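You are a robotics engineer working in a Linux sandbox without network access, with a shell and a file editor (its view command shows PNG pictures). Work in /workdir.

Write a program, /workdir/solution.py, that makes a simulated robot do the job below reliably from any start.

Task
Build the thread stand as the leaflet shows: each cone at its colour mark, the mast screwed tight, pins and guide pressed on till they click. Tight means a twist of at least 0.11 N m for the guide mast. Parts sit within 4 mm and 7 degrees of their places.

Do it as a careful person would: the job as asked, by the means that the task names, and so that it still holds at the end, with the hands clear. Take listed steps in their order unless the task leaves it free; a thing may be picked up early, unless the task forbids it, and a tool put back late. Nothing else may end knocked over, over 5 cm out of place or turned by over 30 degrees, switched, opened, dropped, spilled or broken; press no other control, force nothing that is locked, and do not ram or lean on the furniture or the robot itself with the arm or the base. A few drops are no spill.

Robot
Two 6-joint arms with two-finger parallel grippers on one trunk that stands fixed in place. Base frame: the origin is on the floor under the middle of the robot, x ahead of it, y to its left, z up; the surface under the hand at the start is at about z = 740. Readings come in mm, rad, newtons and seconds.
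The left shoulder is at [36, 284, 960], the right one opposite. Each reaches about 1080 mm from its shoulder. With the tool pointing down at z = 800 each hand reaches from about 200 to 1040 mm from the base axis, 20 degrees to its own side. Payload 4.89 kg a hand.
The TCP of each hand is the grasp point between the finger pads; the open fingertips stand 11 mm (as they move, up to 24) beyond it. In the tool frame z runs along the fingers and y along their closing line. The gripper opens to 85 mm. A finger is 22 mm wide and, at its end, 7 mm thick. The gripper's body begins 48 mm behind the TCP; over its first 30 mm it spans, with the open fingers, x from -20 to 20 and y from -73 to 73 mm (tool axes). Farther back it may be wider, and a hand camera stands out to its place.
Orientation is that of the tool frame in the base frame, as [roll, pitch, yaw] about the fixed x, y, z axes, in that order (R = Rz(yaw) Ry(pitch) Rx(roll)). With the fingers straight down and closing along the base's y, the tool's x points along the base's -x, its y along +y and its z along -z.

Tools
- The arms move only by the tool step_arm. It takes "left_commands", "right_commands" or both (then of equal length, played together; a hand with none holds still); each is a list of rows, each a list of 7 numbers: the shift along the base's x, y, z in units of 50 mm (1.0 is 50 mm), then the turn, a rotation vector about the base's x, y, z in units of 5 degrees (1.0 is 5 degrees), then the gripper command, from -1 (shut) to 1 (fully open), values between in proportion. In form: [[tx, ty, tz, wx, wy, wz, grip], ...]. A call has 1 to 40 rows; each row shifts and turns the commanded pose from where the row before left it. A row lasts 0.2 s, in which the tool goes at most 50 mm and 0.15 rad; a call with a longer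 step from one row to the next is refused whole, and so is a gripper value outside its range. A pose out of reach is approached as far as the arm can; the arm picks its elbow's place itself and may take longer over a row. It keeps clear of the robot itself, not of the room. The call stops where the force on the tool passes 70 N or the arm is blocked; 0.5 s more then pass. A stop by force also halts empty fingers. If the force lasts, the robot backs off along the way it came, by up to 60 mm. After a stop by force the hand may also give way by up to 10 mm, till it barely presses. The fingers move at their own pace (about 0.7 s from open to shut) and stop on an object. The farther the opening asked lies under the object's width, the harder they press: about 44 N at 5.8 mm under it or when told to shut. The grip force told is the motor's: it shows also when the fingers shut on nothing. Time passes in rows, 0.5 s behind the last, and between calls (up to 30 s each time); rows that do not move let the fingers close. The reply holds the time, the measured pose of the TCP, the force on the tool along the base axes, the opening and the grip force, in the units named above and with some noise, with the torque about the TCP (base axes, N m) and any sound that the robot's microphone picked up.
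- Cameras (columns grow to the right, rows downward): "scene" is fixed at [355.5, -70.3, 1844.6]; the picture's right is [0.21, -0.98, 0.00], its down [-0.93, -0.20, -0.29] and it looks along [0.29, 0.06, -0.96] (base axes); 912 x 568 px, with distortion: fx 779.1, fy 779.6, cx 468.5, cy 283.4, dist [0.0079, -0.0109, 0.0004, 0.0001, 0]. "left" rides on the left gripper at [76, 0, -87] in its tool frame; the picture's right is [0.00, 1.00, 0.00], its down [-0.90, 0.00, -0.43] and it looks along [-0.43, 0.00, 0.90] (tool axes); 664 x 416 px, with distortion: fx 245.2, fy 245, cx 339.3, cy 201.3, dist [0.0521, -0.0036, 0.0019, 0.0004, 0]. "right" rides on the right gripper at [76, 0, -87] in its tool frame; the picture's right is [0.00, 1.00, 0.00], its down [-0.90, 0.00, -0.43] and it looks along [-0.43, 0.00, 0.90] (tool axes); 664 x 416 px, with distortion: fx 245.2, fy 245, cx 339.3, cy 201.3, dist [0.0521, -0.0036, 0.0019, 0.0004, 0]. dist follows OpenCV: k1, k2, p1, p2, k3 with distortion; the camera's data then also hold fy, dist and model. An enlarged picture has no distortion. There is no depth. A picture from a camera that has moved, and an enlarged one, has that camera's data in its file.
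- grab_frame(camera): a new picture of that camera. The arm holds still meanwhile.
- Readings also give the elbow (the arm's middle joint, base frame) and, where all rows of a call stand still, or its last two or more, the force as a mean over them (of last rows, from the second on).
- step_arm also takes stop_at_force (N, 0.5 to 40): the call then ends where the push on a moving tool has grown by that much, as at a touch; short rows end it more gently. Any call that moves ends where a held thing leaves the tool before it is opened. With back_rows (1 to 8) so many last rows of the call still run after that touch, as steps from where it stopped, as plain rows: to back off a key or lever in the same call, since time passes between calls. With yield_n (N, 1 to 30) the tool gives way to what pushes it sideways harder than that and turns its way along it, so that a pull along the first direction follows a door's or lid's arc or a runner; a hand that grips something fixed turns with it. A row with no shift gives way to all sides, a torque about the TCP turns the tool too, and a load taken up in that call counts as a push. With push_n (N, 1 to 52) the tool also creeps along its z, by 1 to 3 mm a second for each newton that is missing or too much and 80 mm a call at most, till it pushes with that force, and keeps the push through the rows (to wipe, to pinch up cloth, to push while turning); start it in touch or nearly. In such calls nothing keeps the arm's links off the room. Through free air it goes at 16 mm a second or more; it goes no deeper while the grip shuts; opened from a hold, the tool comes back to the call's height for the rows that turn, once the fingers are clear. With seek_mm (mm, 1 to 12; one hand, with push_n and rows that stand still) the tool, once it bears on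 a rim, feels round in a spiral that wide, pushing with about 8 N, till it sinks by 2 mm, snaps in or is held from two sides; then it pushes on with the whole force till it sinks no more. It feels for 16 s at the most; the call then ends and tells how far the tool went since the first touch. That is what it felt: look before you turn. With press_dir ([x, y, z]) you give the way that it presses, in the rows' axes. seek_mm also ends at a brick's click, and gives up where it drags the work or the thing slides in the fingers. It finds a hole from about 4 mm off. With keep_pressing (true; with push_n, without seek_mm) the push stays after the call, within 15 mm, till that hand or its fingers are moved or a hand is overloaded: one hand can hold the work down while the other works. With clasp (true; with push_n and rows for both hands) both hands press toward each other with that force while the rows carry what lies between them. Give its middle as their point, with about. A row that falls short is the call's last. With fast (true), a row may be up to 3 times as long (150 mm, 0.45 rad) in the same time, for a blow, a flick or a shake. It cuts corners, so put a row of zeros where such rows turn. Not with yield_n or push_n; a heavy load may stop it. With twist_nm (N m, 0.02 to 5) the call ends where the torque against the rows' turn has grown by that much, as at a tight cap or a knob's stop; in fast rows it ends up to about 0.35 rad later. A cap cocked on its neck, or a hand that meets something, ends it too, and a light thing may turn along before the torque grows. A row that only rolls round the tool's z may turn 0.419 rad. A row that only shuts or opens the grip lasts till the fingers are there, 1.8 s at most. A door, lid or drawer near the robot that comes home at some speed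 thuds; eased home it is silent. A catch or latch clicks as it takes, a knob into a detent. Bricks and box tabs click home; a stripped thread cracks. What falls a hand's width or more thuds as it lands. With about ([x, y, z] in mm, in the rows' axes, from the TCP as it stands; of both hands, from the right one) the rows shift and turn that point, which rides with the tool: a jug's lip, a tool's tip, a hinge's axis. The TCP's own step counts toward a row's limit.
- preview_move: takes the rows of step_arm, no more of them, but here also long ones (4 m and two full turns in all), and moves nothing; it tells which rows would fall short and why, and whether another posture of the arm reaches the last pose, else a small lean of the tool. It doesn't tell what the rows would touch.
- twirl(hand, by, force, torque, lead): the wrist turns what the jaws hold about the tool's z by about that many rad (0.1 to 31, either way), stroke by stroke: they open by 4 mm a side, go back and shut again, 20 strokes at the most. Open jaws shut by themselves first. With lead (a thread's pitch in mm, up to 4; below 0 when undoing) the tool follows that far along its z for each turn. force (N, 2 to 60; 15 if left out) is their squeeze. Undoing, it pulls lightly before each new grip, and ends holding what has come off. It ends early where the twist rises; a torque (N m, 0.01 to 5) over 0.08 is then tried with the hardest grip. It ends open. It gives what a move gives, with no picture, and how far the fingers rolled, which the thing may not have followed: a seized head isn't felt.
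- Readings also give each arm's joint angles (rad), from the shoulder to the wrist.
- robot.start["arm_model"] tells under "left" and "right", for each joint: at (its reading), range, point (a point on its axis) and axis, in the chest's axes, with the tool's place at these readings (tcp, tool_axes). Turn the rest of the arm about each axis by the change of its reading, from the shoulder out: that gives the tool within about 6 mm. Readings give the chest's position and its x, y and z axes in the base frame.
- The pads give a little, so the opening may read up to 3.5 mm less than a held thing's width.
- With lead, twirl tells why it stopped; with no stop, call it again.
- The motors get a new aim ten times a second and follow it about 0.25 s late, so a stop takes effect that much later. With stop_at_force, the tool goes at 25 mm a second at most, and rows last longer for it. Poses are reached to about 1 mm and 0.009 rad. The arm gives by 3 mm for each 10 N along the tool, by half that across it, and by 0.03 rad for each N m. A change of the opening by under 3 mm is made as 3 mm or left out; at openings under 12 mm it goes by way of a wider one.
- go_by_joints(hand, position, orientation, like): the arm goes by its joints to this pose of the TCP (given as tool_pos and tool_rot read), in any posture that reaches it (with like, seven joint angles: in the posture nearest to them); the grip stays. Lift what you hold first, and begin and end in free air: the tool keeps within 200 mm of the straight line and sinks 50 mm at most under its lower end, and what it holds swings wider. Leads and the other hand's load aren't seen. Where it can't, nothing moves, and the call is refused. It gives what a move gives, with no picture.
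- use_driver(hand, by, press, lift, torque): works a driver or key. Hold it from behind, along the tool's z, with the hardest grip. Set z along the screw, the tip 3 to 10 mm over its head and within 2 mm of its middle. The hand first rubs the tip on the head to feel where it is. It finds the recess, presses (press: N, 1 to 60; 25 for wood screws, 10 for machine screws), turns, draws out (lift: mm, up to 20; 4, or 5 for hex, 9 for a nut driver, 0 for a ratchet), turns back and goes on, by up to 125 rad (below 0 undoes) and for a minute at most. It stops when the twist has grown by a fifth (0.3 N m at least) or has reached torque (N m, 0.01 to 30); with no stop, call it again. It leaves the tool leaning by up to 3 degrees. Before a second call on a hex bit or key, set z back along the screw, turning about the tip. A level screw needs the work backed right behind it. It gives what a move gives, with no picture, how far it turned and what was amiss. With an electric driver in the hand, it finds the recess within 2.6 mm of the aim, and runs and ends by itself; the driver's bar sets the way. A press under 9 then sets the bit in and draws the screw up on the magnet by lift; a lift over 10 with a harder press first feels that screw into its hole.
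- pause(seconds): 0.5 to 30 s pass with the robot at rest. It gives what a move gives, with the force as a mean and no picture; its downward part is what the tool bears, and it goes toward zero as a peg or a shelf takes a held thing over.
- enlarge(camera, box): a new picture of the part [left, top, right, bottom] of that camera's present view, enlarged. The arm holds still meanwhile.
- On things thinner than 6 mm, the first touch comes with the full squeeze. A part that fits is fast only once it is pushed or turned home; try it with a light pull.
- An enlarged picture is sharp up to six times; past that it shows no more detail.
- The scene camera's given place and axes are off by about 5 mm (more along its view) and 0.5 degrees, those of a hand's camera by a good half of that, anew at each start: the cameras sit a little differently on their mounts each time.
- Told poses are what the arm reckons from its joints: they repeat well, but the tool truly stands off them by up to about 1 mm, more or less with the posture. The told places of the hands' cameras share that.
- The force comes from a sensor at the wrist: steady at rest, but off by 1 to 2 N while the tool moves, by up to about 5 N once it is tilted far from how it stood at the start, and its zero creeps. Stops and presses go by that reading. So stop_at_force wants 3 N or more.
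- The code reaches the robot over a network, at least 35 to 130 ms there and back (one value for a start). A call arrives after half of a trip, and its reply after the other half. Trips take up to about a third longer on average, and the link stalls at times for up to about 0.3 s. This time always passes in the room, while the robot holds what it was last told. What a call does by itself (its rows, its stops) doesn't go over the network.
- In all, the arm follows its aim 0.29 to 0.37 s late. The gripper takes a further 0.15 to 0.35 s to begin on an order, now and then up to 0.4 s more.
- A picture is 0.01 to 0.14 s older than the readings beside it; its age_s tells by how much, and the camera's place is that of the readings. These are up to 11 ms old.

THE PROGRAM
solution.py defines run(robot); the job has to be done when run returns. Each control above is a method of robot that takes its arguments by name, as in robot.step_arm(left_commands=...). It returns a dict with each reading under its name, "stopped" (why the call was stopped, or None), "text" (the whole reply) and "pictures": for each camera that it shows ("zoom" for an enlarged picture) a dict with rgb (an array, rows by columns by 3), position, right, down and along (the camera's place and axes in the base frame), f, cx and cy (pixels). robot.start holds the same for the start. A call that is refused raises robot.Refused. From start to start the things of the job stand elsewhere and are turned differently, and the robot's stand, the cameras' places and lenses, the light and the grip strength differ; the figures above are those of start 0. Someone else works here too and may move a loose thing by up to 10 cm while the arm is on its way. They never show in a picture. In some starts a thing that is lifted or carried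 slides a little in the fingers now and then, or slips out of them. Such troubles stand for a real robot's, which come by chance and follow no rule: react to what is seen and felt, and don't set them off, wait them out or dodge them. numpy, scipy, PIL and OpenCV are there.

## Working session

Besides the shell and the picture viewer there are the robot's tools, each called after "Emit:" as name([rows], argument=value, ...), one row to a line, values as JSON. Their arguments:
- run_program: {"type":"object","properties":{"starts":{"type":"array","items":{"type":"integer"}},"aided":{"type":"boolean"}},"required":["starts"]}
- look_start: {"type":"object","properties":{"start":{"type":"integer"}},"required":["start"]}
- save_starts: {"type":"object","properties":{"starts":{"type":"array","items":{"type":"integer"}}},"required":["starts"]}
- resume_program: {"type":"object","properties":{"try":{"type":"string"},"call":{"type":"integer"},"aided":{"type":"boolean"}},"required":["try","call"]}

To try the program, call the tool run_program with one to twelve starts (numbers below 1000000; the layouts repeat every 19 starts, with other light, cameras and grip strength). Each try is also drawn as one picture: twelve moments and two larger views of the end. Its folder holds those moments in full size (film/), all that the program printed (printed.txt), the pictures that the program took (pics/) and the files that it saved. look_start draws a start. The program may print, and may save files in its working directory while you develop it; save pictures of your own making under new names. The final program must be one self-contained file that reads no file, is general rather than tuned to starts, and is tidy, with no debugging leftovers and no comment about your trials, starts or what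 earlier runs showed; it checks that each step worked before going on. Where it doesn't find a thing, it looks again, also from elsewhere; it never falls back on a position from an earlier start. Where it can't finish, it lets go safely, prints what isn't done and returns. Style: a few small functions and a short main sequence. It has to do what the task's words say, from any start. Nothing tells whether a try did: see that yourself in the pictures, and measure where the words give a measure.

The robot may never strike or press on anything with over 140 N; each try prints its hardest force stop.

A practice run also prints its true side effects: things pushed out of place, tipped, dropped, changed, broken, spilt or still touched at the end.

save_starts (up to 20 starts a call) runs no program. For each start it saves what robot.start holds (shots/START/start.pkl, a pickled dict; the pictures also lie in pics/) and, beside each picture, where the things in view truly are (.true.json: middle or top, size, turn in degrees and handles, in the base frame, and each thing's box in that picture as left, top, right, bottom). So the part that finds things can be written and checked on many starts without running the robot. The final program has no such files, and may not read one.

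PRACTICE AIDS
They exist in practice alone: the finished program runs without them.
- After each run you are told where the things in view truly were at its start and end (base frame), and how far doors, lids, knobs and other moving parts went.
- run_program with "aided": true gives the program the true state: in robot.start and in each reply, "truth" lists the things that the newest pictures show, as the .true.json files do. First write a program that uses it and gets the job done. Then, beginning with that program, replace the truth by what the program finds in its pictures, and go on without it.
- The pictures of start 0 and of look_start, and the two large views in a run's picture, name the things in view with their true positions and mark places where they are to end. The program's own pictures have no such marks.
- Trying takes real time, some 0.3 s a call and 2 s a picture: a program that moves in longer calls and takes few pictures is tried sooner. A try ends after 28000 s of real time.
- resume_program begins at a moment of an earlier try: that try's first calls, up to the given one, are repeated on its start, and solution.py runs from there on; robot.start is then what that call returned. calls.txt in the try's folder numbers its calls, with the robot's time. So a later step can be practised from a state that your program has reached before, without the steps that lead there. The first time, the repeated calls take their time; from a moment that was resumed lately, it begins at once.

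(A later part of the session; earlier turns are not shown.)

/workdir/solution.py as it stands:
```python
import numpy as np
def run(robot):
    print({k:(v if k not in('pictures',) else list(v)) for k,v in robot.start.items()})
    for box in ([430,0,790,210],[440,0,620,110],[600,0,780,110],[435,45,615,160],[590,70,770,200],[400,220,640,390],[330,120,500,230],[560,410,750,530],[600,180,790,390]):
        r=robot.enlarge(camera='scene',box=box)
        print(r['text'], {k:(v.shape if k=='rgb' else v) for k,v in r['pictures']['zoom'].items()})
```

View /workdir/view/lay0.png

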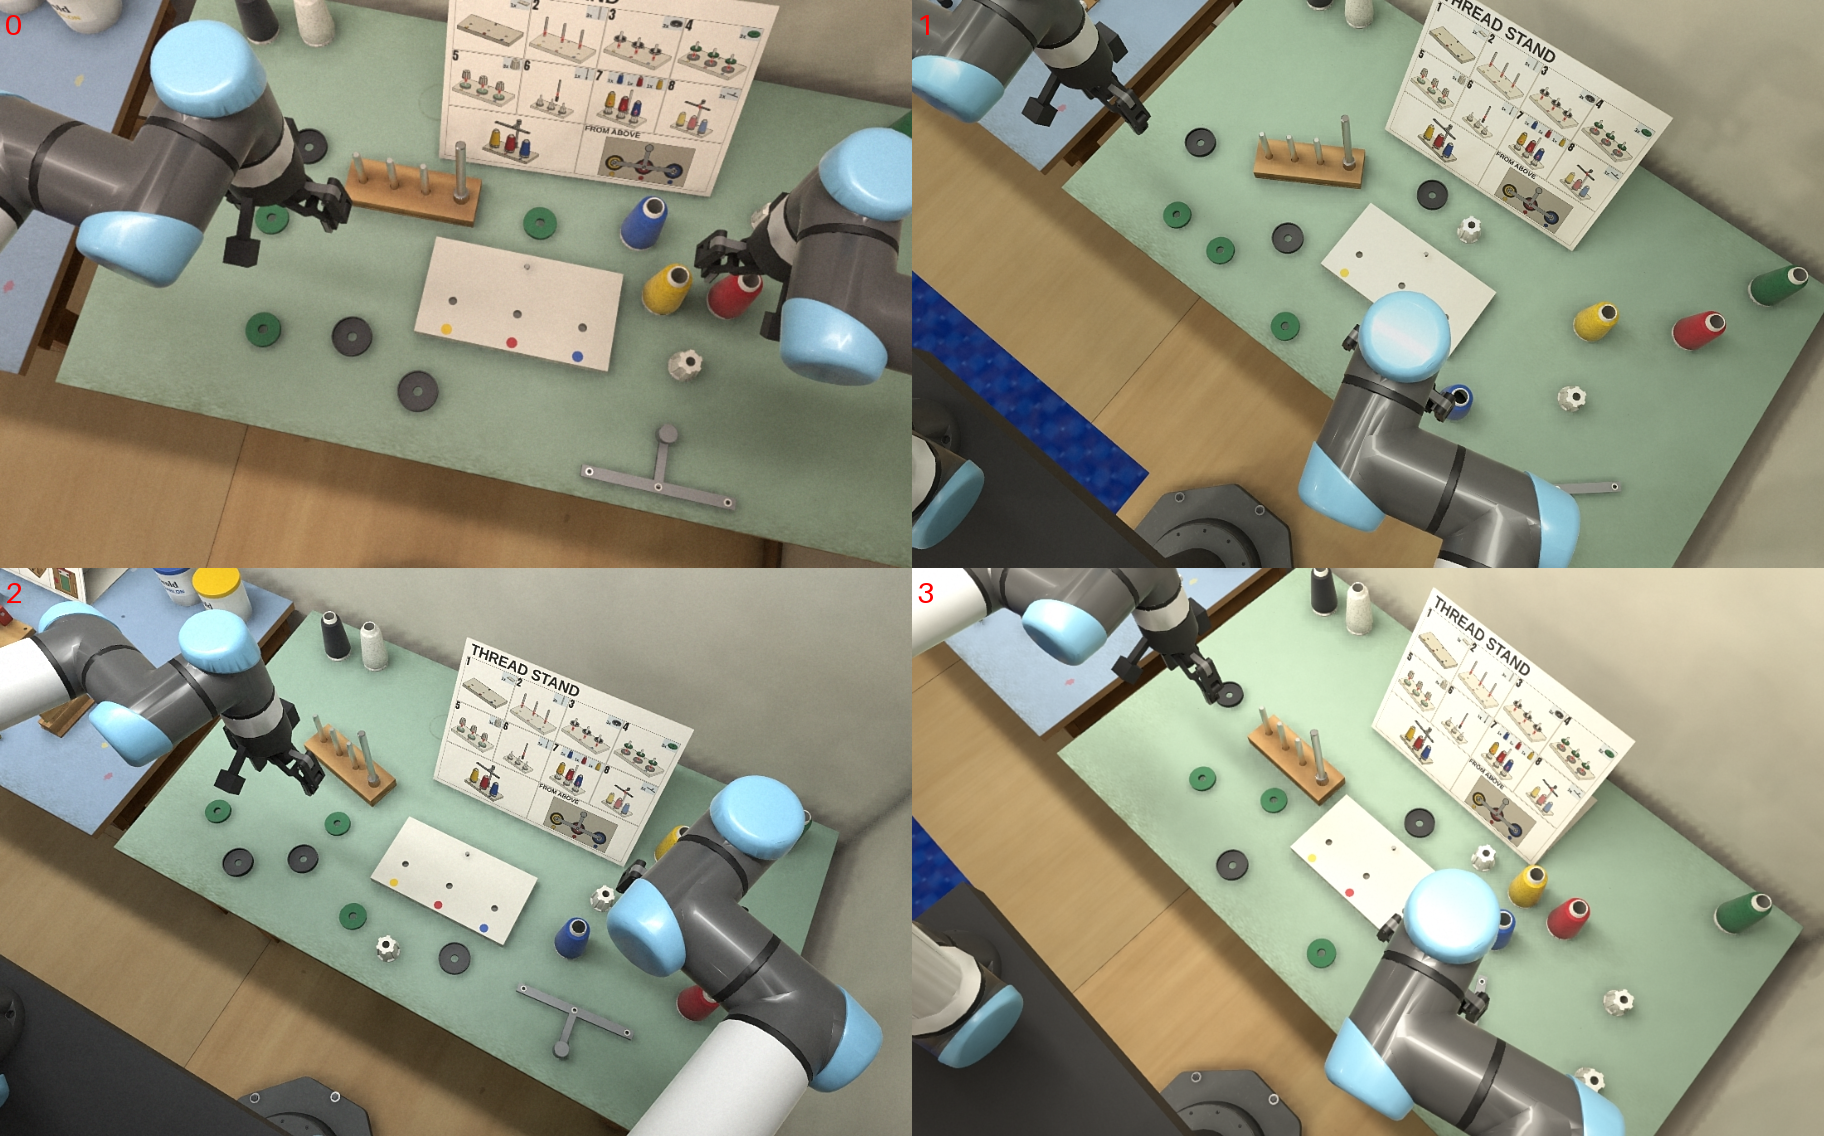

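View /workdir/view/lay1.png

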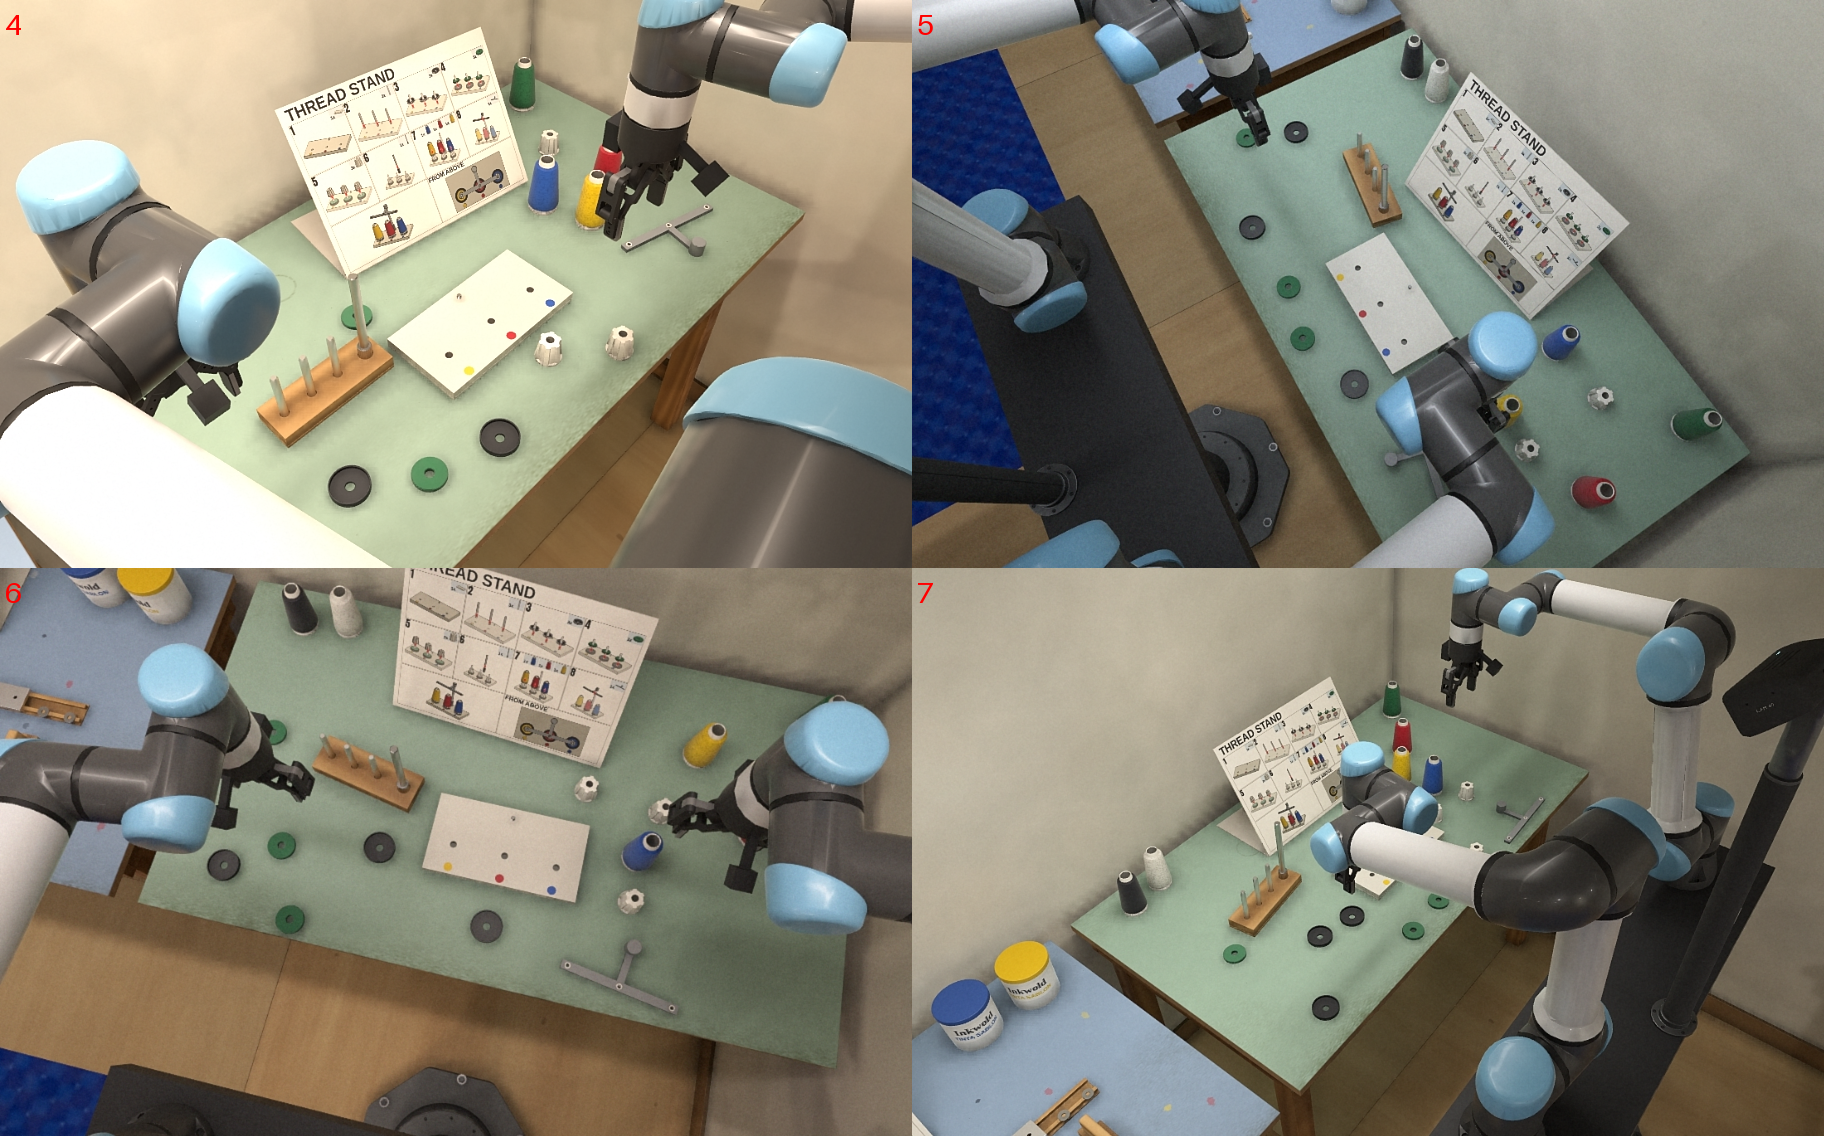

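View /workdir/view/lay2.png

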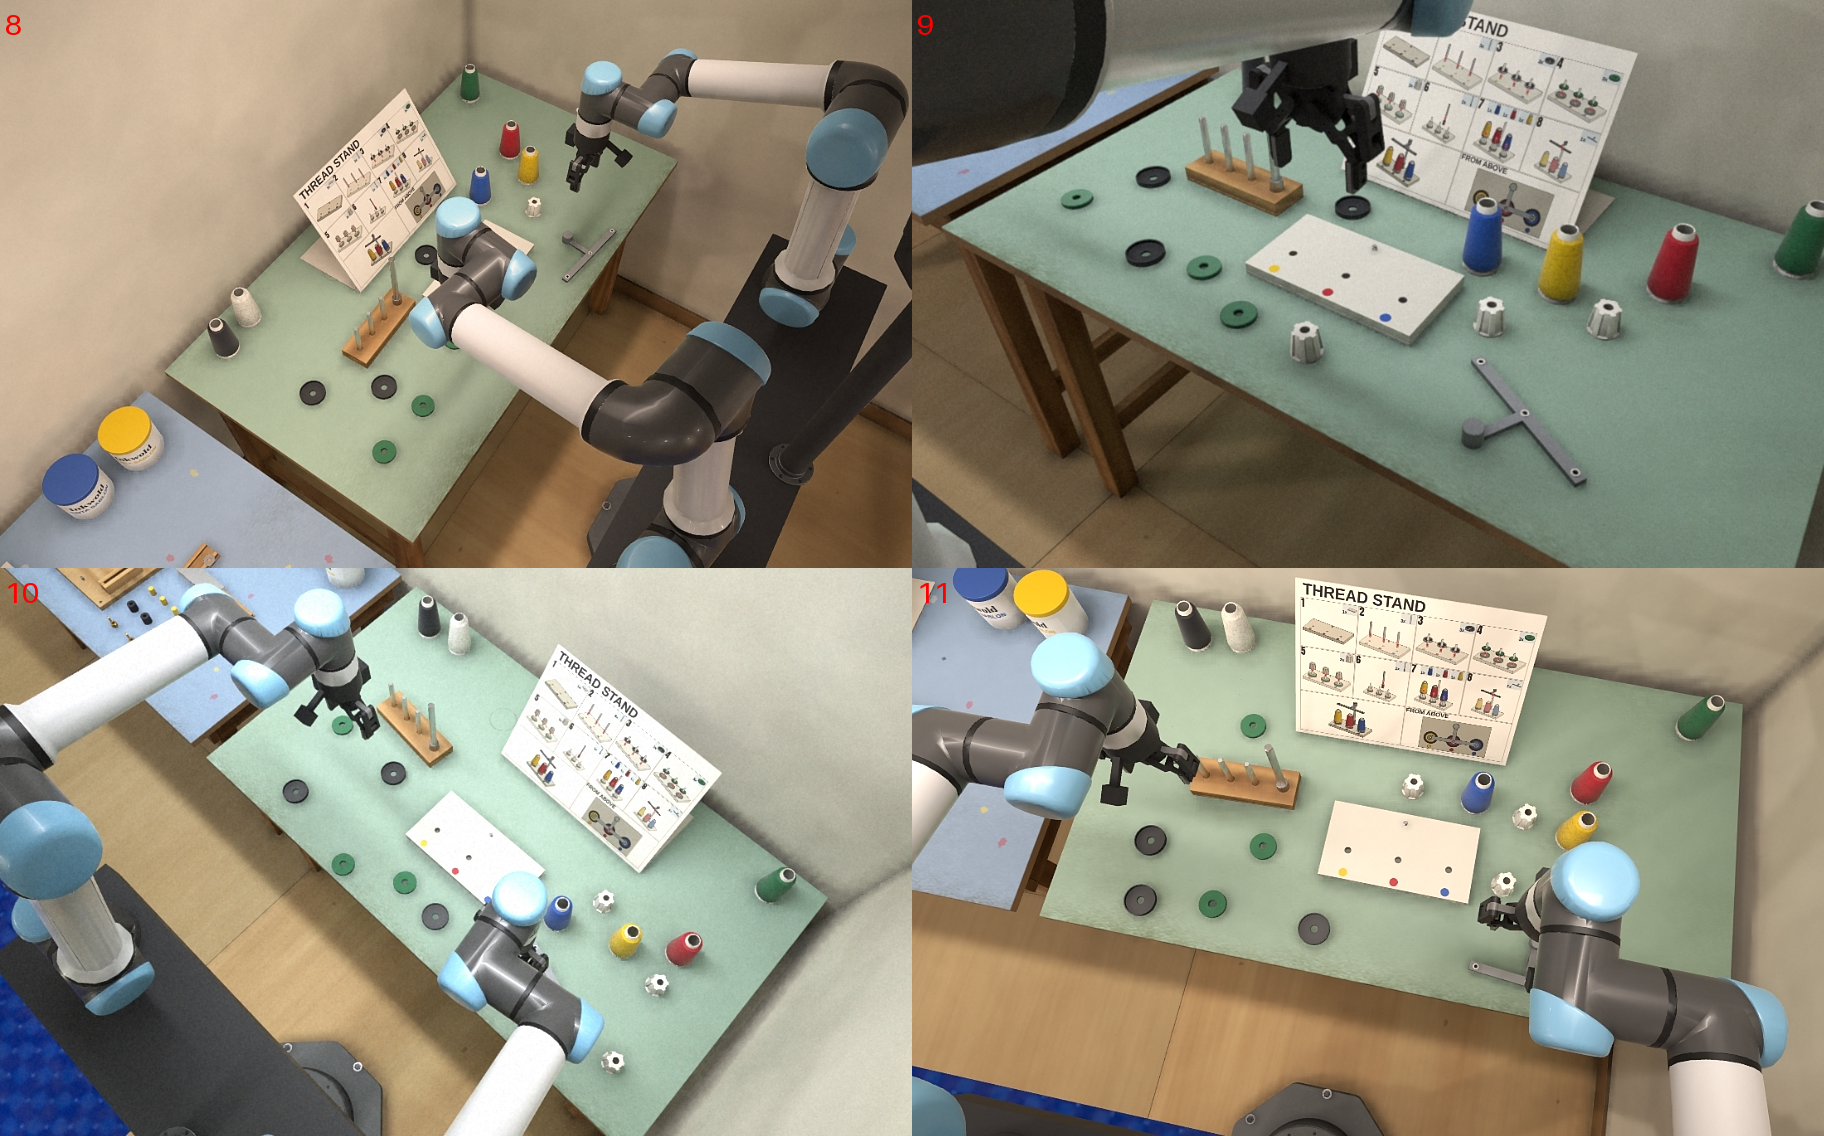

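View /workdir/view/lay3.png

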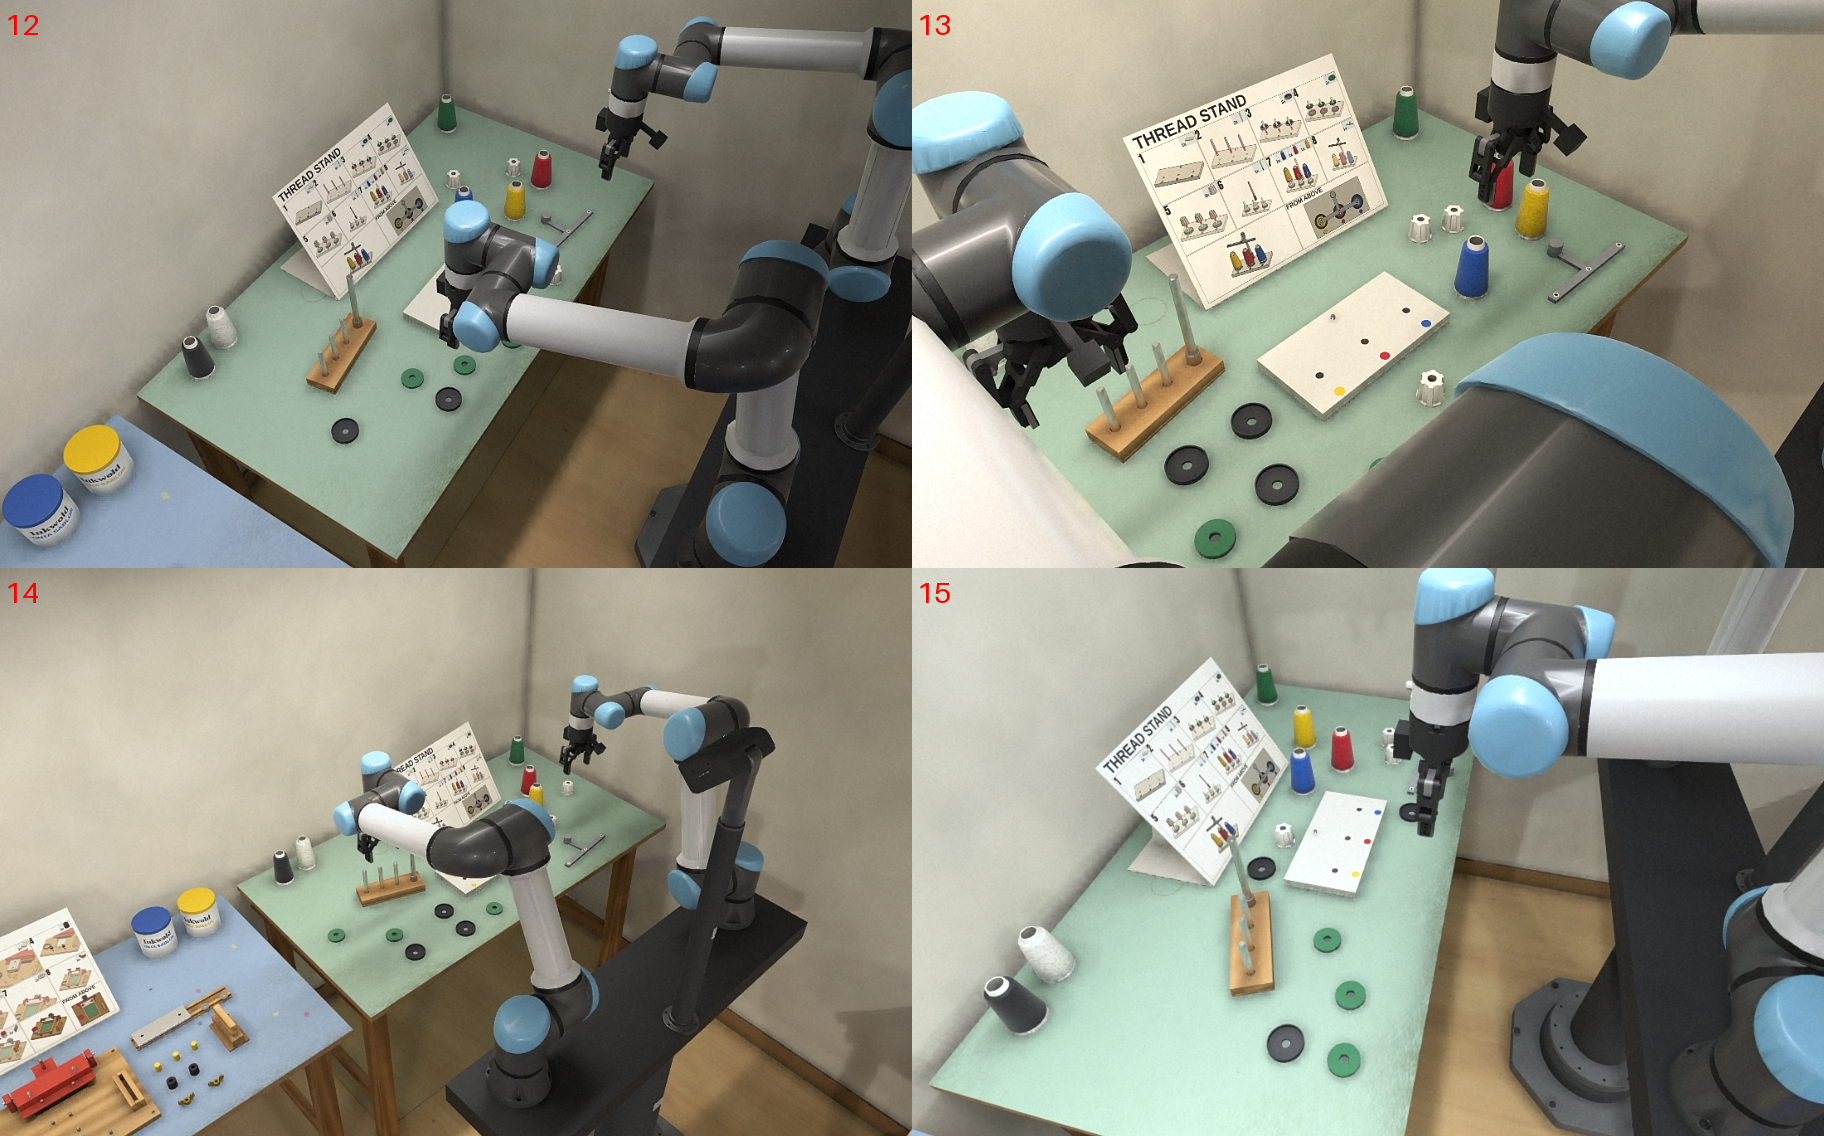

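View /workdir/view/lay4.png

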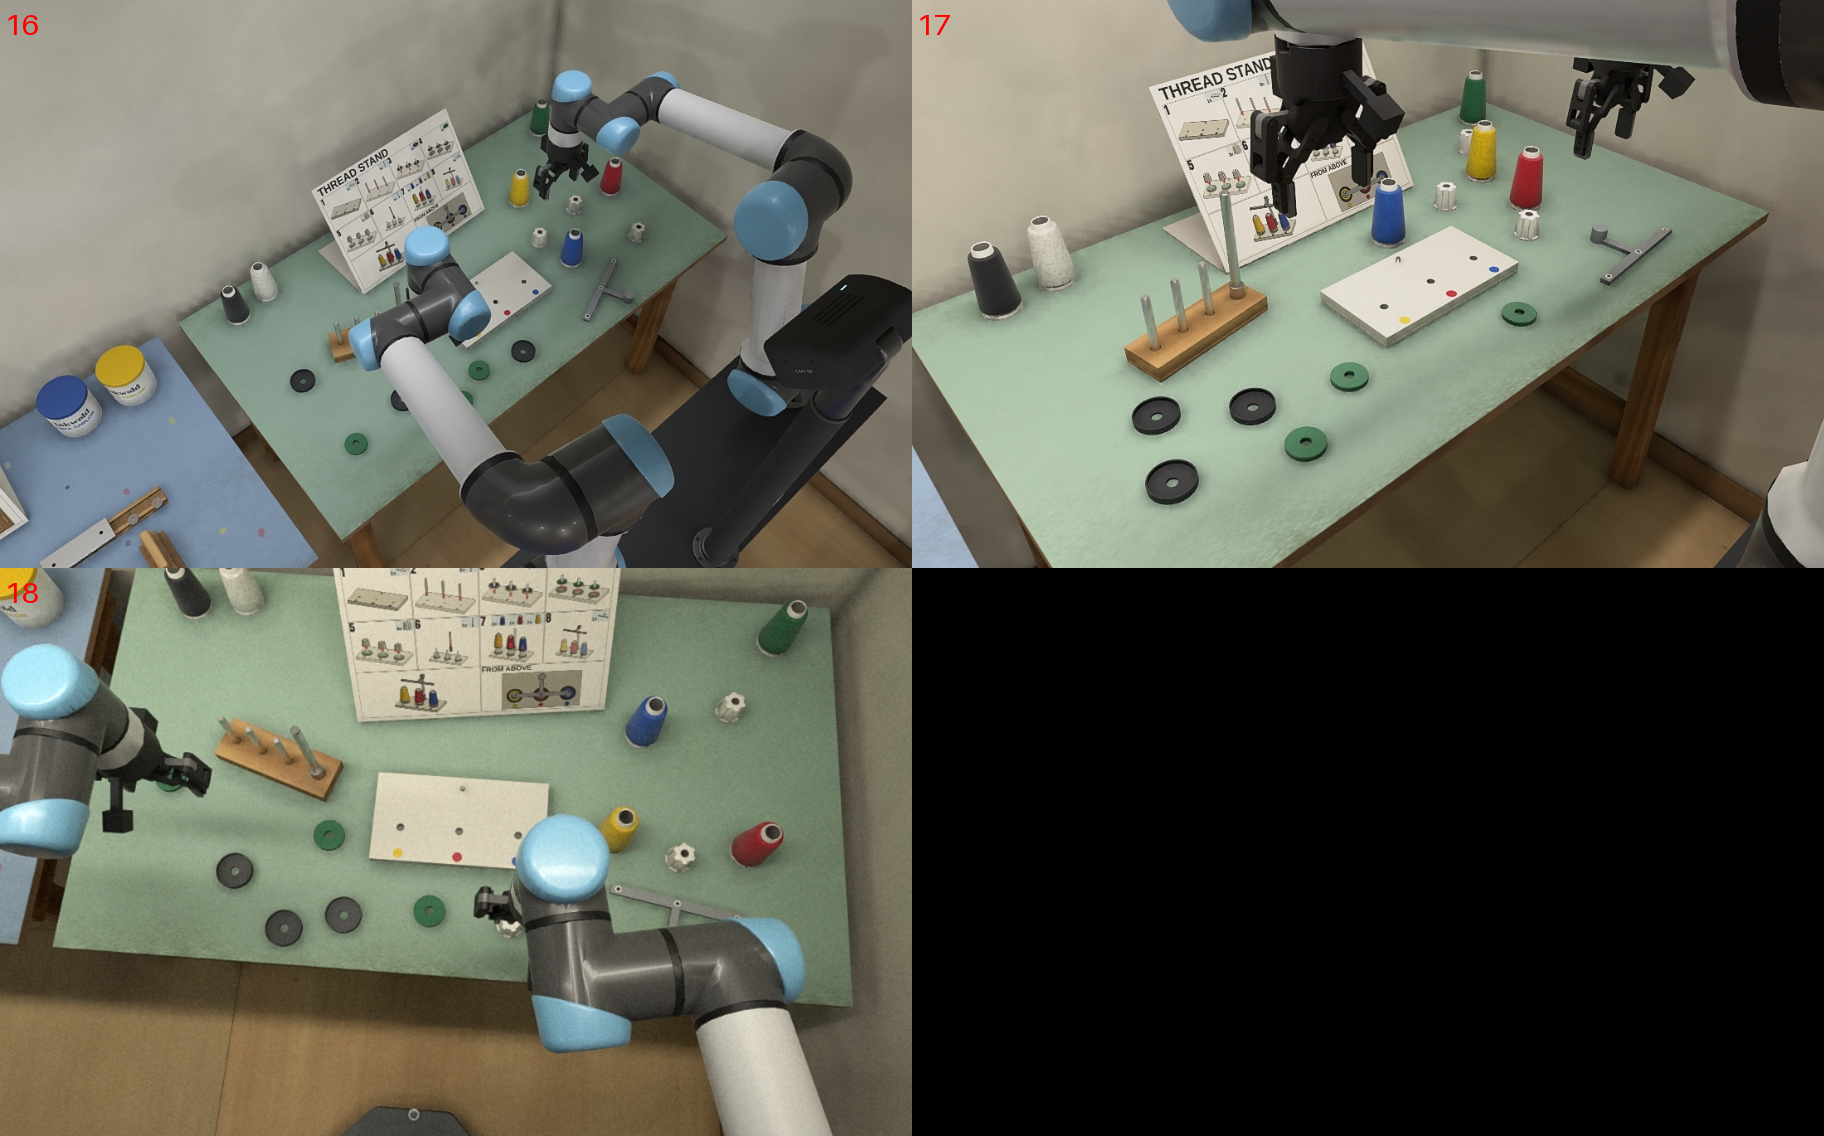

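```bash
cd /workdir; mkdir -p dev; cat > dev/cam.py <<'E'
import numpy as np, cv2, json, pickle
from PIL import Image
def load(path):
    c=json.load(open(path+'.json')); c={k:(np.array(v) if isinstance(v,list) else v) for k,v in c.items()}
    c['rgb']=np.array(Image.open(path+'.png').convert('RGB')); return c
def KR(c):
    K=np.array([[c['f'],0,c['cx']],[0,c.get('fy',c['f']),c['cy']],[0,0,1.]])
    R=np.array([c['right'],c['down'],c['along']],float); u,_,vt=np.linalg.svd(R)
    return K,u@vt,np.array(c.get('dist',np.zeros(5)),float)
def proj(c,P):
    K,R,D=KR(c); P=np.asarray(P,float); Q=(P.reshape(-1,3)-c['position'])@R.T
    x=Q[:,0]/Q[:,2]; y=Q[:,1]/Q[:,2]; r=x*x+y*y; k=1+D[0]*r+D[1]*r*r+D[4]*r**3
    xd=x*k+2*D[2]*x*y+D[3]*(r+2*x*x); yd=y*k+D[2]*(r+2*y*y)+2*D[3]*x*y
    return np.stack([K[0,0]*xd+K[0,2],K[1,1]*yd+K[1,2]],-1).reshape(P.shape[:-1]+(2,))
def ray(c,uv):
    K,R,D=KR(c); n=cv2.undistortPoints(np.asarray(uv,float).reshape(-1,1,2),K,D).reshape(-1,2)
    return np.c_[n,np.ones(len(n))]@R
def back(c,uv,z):
    d=ray(c,uv); return c['position']+d*((z-c['position'][2])/d[:,2])[:,None]
def tri(cs,uvs):
    A=np.zeros((3,3));b=np.zeros(3)
    for c,uv in zip(cs,uvs):
        d=ray(c,uv)[0]; d/=np.linalg.norm(d); M=np.eye(3)-np.outer(d,d); A+=M; b+=M@c['position']
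    return np.linalg.solve(A,b)
def ortho(c,z,x0,x1,y0,y1,s=1):
    X,Y=np.meshgrid(np.arange(x1,x0,-s),np.arange(y1,y0,-s),indexing='ij')
    uv=proj(c,np.stack([X,Y,0*X+z],-1)).astype(np.float32)
    return cv2.remap(c['rgb'],uv[...,0],uv[...,1],cv2.INTER_LINEAR)
E
cat > dev/a1.py <<'E'
import sys; sys.path.insert(0,'dev')
from cam import *
from PIL import ImageDraw
for s in range(19):
    d=pickle.load(open(f'shots/{s}/start.pkl','rb'))
    res=[]
    for cam in ('left','right','scene'):
        c=d['pictures'][cam]
        o=ortho(c,758,400,1000,-400,300)
        hsv=cv2.cvtColor(o,cv2.COLOR_RGB2HSV)
        f={}
        for n,m in (('r',(hsv[...,0]>170)|(hsv[...,0]<6)),('y',(hsv[...,0]>18)&(hsv[...,0]<33)),('b',(hsv[...,0]>100)&(hsv[...,0]<125))):
            k,l,st,ce=cv2.connectedComponentsWithStats((m&(hsv[...,1]>90)).astype(np.uint8))
            f[n]=[np.array([1000-ce[i][1],300-ce[i][0]]) for i in range(1,k) if 110<st[i,4]<300 and st[i,2]<24 and st[i,3]<24]
        for r in f['r']:
            for y in f['y']:
                if abs(np.linalg.norm(r-y)-90)<4: res.append((cam,r,(y-r)/90))
            for y in f['b']:
                if abs(np.linalg.norm(r-y)-90)<4: res.append((cam,r,(r-y)/90))
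    if not res: print(s,'none'); continue
    r=np.median([x[1] for x in res],0); u=np.median([x[2] for x in res],0); v=np.array([u[1],-u[0]])
    mid=r+40*v; stud=mid+68*v
    L=np.array([60,420]);R=np.array([60,-420]); n=np.linalg.norm
    print(s,len(res),mid.round(),round(np.degrees(np.arctan2(v[1],v[0]))),'stud',stud.round(),'L',n(stud-L).round(),'R',n(stud-R).round(),'holesL',[int(n(mid+k*90*u-L)) for k in(1,0,-1)],'holesR',[int(n(mid+k*90*u-R)) for k in(1,0,-1)], d['pictures']['left']['f'],d['pictures']['left']['rgb'].shape)
E
python3 dev/a1.py
```

```text
0 none
1 1 [755. -37.] 0 stud [826. -37.] L 892.0 R 856.0 holesL [784, 831, 887] holesR [842, 793, 752] 245.2 (416, 664, 3)
2 none
3 1 [657.  71.] 0 stud [728.  71.] L 753.0 R 829.0 holesL [649, 691, 743] holesR [835, 773, 717] 245.2 (416, 664, 3)
4 none
5 none
6 none
7 none
8 none
9 none
10 none
11 none
12 none
13 2 [ 701. -119.] 0 stud [ 772. -119.] L 893.0 R 773.0 holesL [780, 837, 901] holesR [752, 707, 673] 245.2 (416, 664, 3)
14 1 [708. -80.] 0 stud [779. -80.] L 876.0 R 795.0 holesL [764, 818, 878] holesR [780, 731, 693] 245.2 (416, 664, 3)
15 none
16 none
17 none
18 none
```

```bash
cd /workdir; python3 -c "
import sys; sys.path.insert(0,'dev')
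from cam import *
np.set_printoptions(suppress=True,precision=1)
c=load('runs/002_start0/pics/006_zoom')
print(back(c,[(208,366),(428,412),(649,458),(230,272),(447,317),(666,362),(478,163),(175,56),(803,183),(750,510),(100,373)],758))
c=load('runs/002_start0/pics/008_zoom')
print(back(c,[(143,293),(471,367),(801,440)],748),back(c,[(520,112)],765))
"
sed -i 's/-90)<4/-95)<5/; s/)\/90/)\/95/; s/k\*90/k*95/g; s/110<st/90<st/' dev/a1.py; python3 dev/a1.py
```

```text
[[ 608.7   16.6  758. ]
 [ 608.7  -78.9  758. ]
 [ 608.8 -173.9  758. ]
 [ 651.3   16.4  758. ]
 [ 651.3  -78.8  758. ]
 [ 651.4 -173.9  758. ]
 [ 722.3  -78.7  758. ]
 [ 743.1   61.5  758. ]
 [ 743.  -218.8  758. ]
 [ 595.9 -219.   758. ]
 [ 596.1   60.9  758. ]]
[[ 456.5 -217.9  748. ]
 [ 455.8 -312.9  748. ]
 [ 455.5 -407.4  748. ]] [[ 527.5 -313.   765. ]]
0 6 [649. -80.] 0 stud [717. -80.] L 826.0 R 740.0 holesL [715, 772, 837] holesR [732, 680, 637] 245.2 (416, 664, 3)
1 3 [753. -37.] 0 stud [820. -37.] L 887.0 R 851.0 holesL [782, 830, 885] holesR [840, 791, 750] 245.2 (416, 664, 3)
2 7 [ 655. -135.] 0 stud [ 723. -135.] L 864.0 R 722.0 holesL [751, 813, 881] holesR [705, 659, 624] 245.2 (416, 664, 3)
3 4 [654.  70.] 0 stud [723.  70.] L 750.0 R 824.0 holesL [646, 689, 743] holesR [834, 770, 713] 245.2 (416, 664, 3)
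4 4 [701. -83.] 0 stud [769. -83.] L 869.0 R 785.0 holesL [759, 814, 876] holesR [772, 723, 684] 245.2 (416, 664, 3)
5 6 [602.  13.] 0 stud [670.  13.] L 734.0 R 748.0 holesL [624, 677, 739] holesR [757, 693, 638] 245.2 (416, 664, 3)
6 6 [652.  17.] 0 stud [721.  17.] L 774.0 R 792.0 holesL [667, 716, 773] holesR [796, 736, 683] 245.2 (416, 664, 3)
7 4 [656. -90.] 0 stud [724. -90.] L 837.0 R 742.0 holesL [725, 783, 849] holesR [732, 681, 640] 245.2 (416, 664, 3)
8 3 [700. -86.] 0 stud [769. -86.] L 871.0 R 784.0 holesL [760, 815, 878] holesR [771, 722, 683] 245.2 (416, 664, 3)
9 6 [ 701. -136.] 0 stud [ 769. -136.] L 900.0 R 763.0 holesL [788, 848, 913] holesR [744, 700, 668] 245.2 (416, 664, 3)
10 6 [708.  16.] 0 stud [776.  16.] L 823.0 R 838.0 holesL [717, 763, 818] holesR [837, 780, 731] 245.2 (416, 664, 3)
11 5 [700. -90.] 0 stud [768. -90.] L 872.0 R 781.0 holesL [762, 818, 880] holesR [767, 719, 681] 245.2 (416, 664, 3)
12 4 [803.  66.] 0 stud [871.  66.] L 885.0 R 945.0 holesL [786, 822, 868] holesR [943, 887, 839] 245.2 (416, 664, 3)
13 5 [ 699. -136.] 0 stud [ 768. -137.] L 900.0 R 762.0 holesL [788, 847, 912] holesR [743, 699, 666] 245.2 (416, 664, 3)
14 2 [705. -84.] 0 stud [773. -84.] L 873.0 R 788.0 holesL [764, 818, 879] holesR [775, 727, 689] 245.2 (416, 664, 3)
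15 6 [702.  11.] 0 stud [771.  11.] L 820.0 R 831.0 holesL [714, 761, 817] holesR [830, 773, 723] 245.2 (416, 664, 3)
16 5 [650. -90.] 0 stud [719. -90.] L 833.0 R 737.0 holesL [720, 780, 845] holesR [727, 675, 634] 245.2 (416, 664, 3)
17 6 [706.  12.] 0 stud [774.  12.] L 822.0 R 835.0 holesL [717, 763, 818] holesR [833, 777, 728] 245.2 (416, 664, 3)
18 4 [702. -88.] 0 stud [771. -88.] L 873.0 R 784.0 holesL [762, 818, 881] holesR [771, 722, 684] 245.2 (416, 664, 3)
```

```bash
cd /workdir; cat > dev/base.py <<'E'
import numpy as np, cv2, pickle
from scipy.spatial.transform import Rotation as Rot
np.set_printoptions(suppress=True,precision=2,linewidth=150)
def orient(yaw=0,tilt=0):
    return Rot.from_euler('z',yaw,degrees=True)*Rot.from_euler('y',-tilt,degrees=True)*Rot.from_euler('y',180,degrees=True)
class Arm:
    def __init__(s,robot,side): s.robot=robot; s.side=side; s.r=robot.start; s.grip=85 if s.r[side+'_opening']>80 else 0
    pos=property(lambda s:np.array(s.r[s.side+'_tool_pos']))
    rot=property(lambda s:Rot.from_euler('xyz',s.r[s.side+'_tool_rot']))
    def rows(s,rows,**k):
        s.r=s.robot.step_arm(**{s.side+'_commands':[[*map(float,r),s.grip/42.5-1] for r in rows]},**k); return s.r
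    def move(s,p,R=None,step=45,**k):
        d=np.array(p,float)-s.pos; w=np.zeros(3) if R is None else (R*s.rot.inv()).as_rotvec()
        n=int(max(1,np.ceil(np.linalg.norm(d)/step),np.ceil(np.linalg.norm(w)/.14)))
        return s.rows([[*(d/n/50),*(np.degrees(w)/n/5)]]*n,**k)
    def jaws(s,o): s.grip=o; return s.rows([[0]*6])
    def say(s,tag=''):
        print(tag,'|',s.r['stopped'],'|',' ; '.join(l for l in s.r['text'].split('\n') if not l.startswith(('left' if s.side=='right' else 'right','chest',s.side+'_elbow',s.side+'_joint'))))
    def zoom(s,box=None):
        r=s.robot.enlarge(camera=s.side,box=box) if box else s.robot.grab_frame(camera=s.side)
        return r
E
cat > dev/e1.py <<'E'
def run(robot):
    L=Arm(robot,'left'); R=Arm(robot,'right')
    R.move([560,-480,1100],orient(0,0)); R.say('r')
    print(R.r.keys(), R.r.get('pictures',{}).keys())
    L.move([650,-80,1000],orient(0,-25)); L.say(); r=L.zoom(); print(r.keys(), r['text'])
    L.move([680,-80,830],orient(0,0)); L.say(); L.zoom(); L.zoom([280,150,400,260]); L.zoom([280,80,400,190])
    L.move([650,-80,830],orient(90,0)); L.say(); L.zoom()
    L.move([650,-80,830],orient(0,0)); L.move([650,-80,830],orient(-90,0)); L.say(); L.zoom()
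    L.move([690,-30,800],orient(0,0)); L.jaws(0); L.say(); L.zoom()
    L.move([690,-30,770],stop_at_force=4); L.say('plate')
    L.move([690,-30,830]); L.move([670,130,800]); L.move([670,130,750],stop_at_force=4); L.say('table')
    for o in (30,50,60,70,85):
        L.move([670,130,775]); L.jaws(o); L.move([670,130,740],stop_at_force=4); L.say('table%d'%o)
    L.move([670,130,900]); L.move([720,-78,820],orient(0,40)); L.zoom(); L.zoom([280,150,400,260])
    L.move([670,130,1000],orient(0,0));
    L.move([700,100,1000],orient(0,20)); L.zoom()
    R.move([520,-313,850],orient(0,0)); R.zoom()
    R.move([520,-313,790],orient(0,35)); R.zoom()
E
cat dev/base.py dev/e1.py > solution.py
```

```text
(no output)
```

Emit:
run_program(starts=[0])

```text
start 0: the program ran to its end; ended at 58 s after 45 calls; force stops 0; side effects: none; picture: runs/003_start0/film.png
truly, at the start (base frame, mm): spool dish middle [577.0, 143.0, 745.0], turned -148.0 degrees; felt pad middle [806.0, -91.0, 744.0], turned 76.0 degrees; cone holder middle [634.0, -332.0, 760.0], turned -92.0 degrees; yellow thread cone middle [730.0, -286.0, 795.0], turned -30.0 degrees; spool dish middle [519.0, 32.0, 745.0], turned -31.0 degrees; felt pad middle [560.0, 271.0, 744.0], turned -52.0 degrees; cone holder middle [776.0, -545.0, 760.0], turned -90.0 degrees; red thread cone middle [744.0, -380.0, 795.0], turned -16.0 degrees; spool dish middle [856.0, 284.0, 745.0], turned -34.0 degrees; felt pad middle [729.0, 307.0, 744.0], turned -164.0 degrees; cone holder middle [881.0, -425.0, 760.0], turned 4.0 degrees; blue thread cone middle [822.0, -240.0, 795.0], turned 87.0 degrees; spool pin middle [810.0, 182.0, 798.0], turned -89.0 degrees; spool pin middle [811.0, 134.0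, 798.0], turned -89.0 degrees; spool pin middle [812.0, 86.0, 798.0], turned -89.0 degrees; guide mast middle [813.0, 32.0, 841.0], turned -89.0 degrees
truly, at the end (base frame, mm): spool dish middle [577.0, 143.0, 745.0], turned -148.0 degrees; felt pad middle [806.0, -91.0, 744.0], turned 76.0 degrees; cone holder middle [634.0, -332.0, 760.0], turned -92.0 degrees; yellow thread cone middle [730.0, -286.0, 795.0], turned -30.0 degrees; spool dish middle [519.0, 32.0, 745.0], turned -31.0 degrees; felt pad middle [560.0, 271.0, 744.0], turned -52.0 degrees; cone holder middle [776.0, -545.0, 760.0], turned -90.0 degrees; red thread cone middle [744.0, -380.0, 795.0], turned -16.0 degrees; spool dish middle [856.0, 284.0, 745.0], turned -34.0 degrees; felt pad middle [729.0, 307.0, 744.0], turned -164.0 degrees; cone holder middle [881.0, -425.0, 760.0], turned 4.0 degrees; blue thread cone middle [822.0, -240.0, 795.0], turned 87.0 degrees; spool pin middle [810.0, 182.0, 798.0], turned -89.0 degrees; spool pin middle [811.0, 134.0, 798.0], turned -89.0 degrees; spool pin middle [812.0, 86.0, 798.0], turned -89.0 degrees; guide mast middle [813.0, 32.0, 841.0], turned -89.0 degrees
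n the row's line, as far along as the tool got
table50 | stopped in row 1 (left hand): the force on the tool changed by as much as was asked; the commanded pose now lies on the row's line, as far along as the tool got | time_s: 34.9 ; left_tool_pos: [669.9, 130.4, 761.3] ; left_tool_rot: [-3.141, 0.004, -3.136] ; left_ft_force: [0.0, 0.1, 1.5] ; left_wrist_torque: [-0.01, -0.02, 0.01] ; left_opening: 50.0 ; left_grip_force: 0.1 ; left joints allow a turn about the tool's z of: [3.316, -2.793] ; stopped in row 1 (left hand): the force on the tool changed by as much as was asked; the commanded pose now lies on the row's line, as far along as the tool got
table60 | stopped in row 1 (left hand): the force on the tool changed by as much as was asked; the commanded pose now lies on the row's line, as far along as the tool got | time_s: 38.7 ; left_tool_pos: [670.2, 129.7, 759.1] ; left_tool_rot: [-3.141, 0.004, -3.136] ; left_ft_force: [-0.2, -0.2, 1.4] ; left_wrist_torque: [0.0, -0.04, 0.0] ; left_opening: 59.9 ; left_grip_force: 0.2 ; left joints allow a turn about the tool's z of: [3.316, -2.793] ; stopped in row 1 (left hand): the force on the tool changed by as much as was asked; the commanded pose now lies on the row's line, as far along as the tool got
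table70 | stopped in row 1 (left hand): the force on the tool changed by as much as was asked; the commanded pose now lies on the row's line, as far along as the tool got | time_s: 42.6 ; left_tool_pos: [669.7, 130.1, 756.5] ; left_tool_rot: [-3.141, 0.004, -3.136] ; left_ft_force: [-0.1, 0.6, 1.7] ; left_wrist_torque: [-0.02, -0.06, 0.0] ; left_opening: 69.9 ; left_grip_force: 0.1 ; left joints allow a turn about the tool's z of: [3.316, -2.793] ; stopped in row 1 (left hand): the force on the tool changed by as much as was asked; the commanded pose now lies on the row's line, as far along as the tool got
table85 | stopped in row 1 (left hand): the force on the tool changed by as much as was asked; the commanded pose now lies on the row's line, as far along as the tool got | time_s: 46.8 ; left_tool_pos: [670.0, 129.6, 751.3] ; left_tool_rot: [-3.141, 0.004, -3.136] ; left_ft_force: [0.1, 0.0, 1.5] ; left_wrist_torque: [0.0, -0.05, 0.02] ; left_opening: 85.3 ; left_grip_force: 0.3 ; left joints allow a turn about the tool's z of: [3.316, -2.793] ; stopped in row 1 (left hand): the force on the tool changed by as much as was asked; the commanded pose now lies on the row's line, as far along as the tool got
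```

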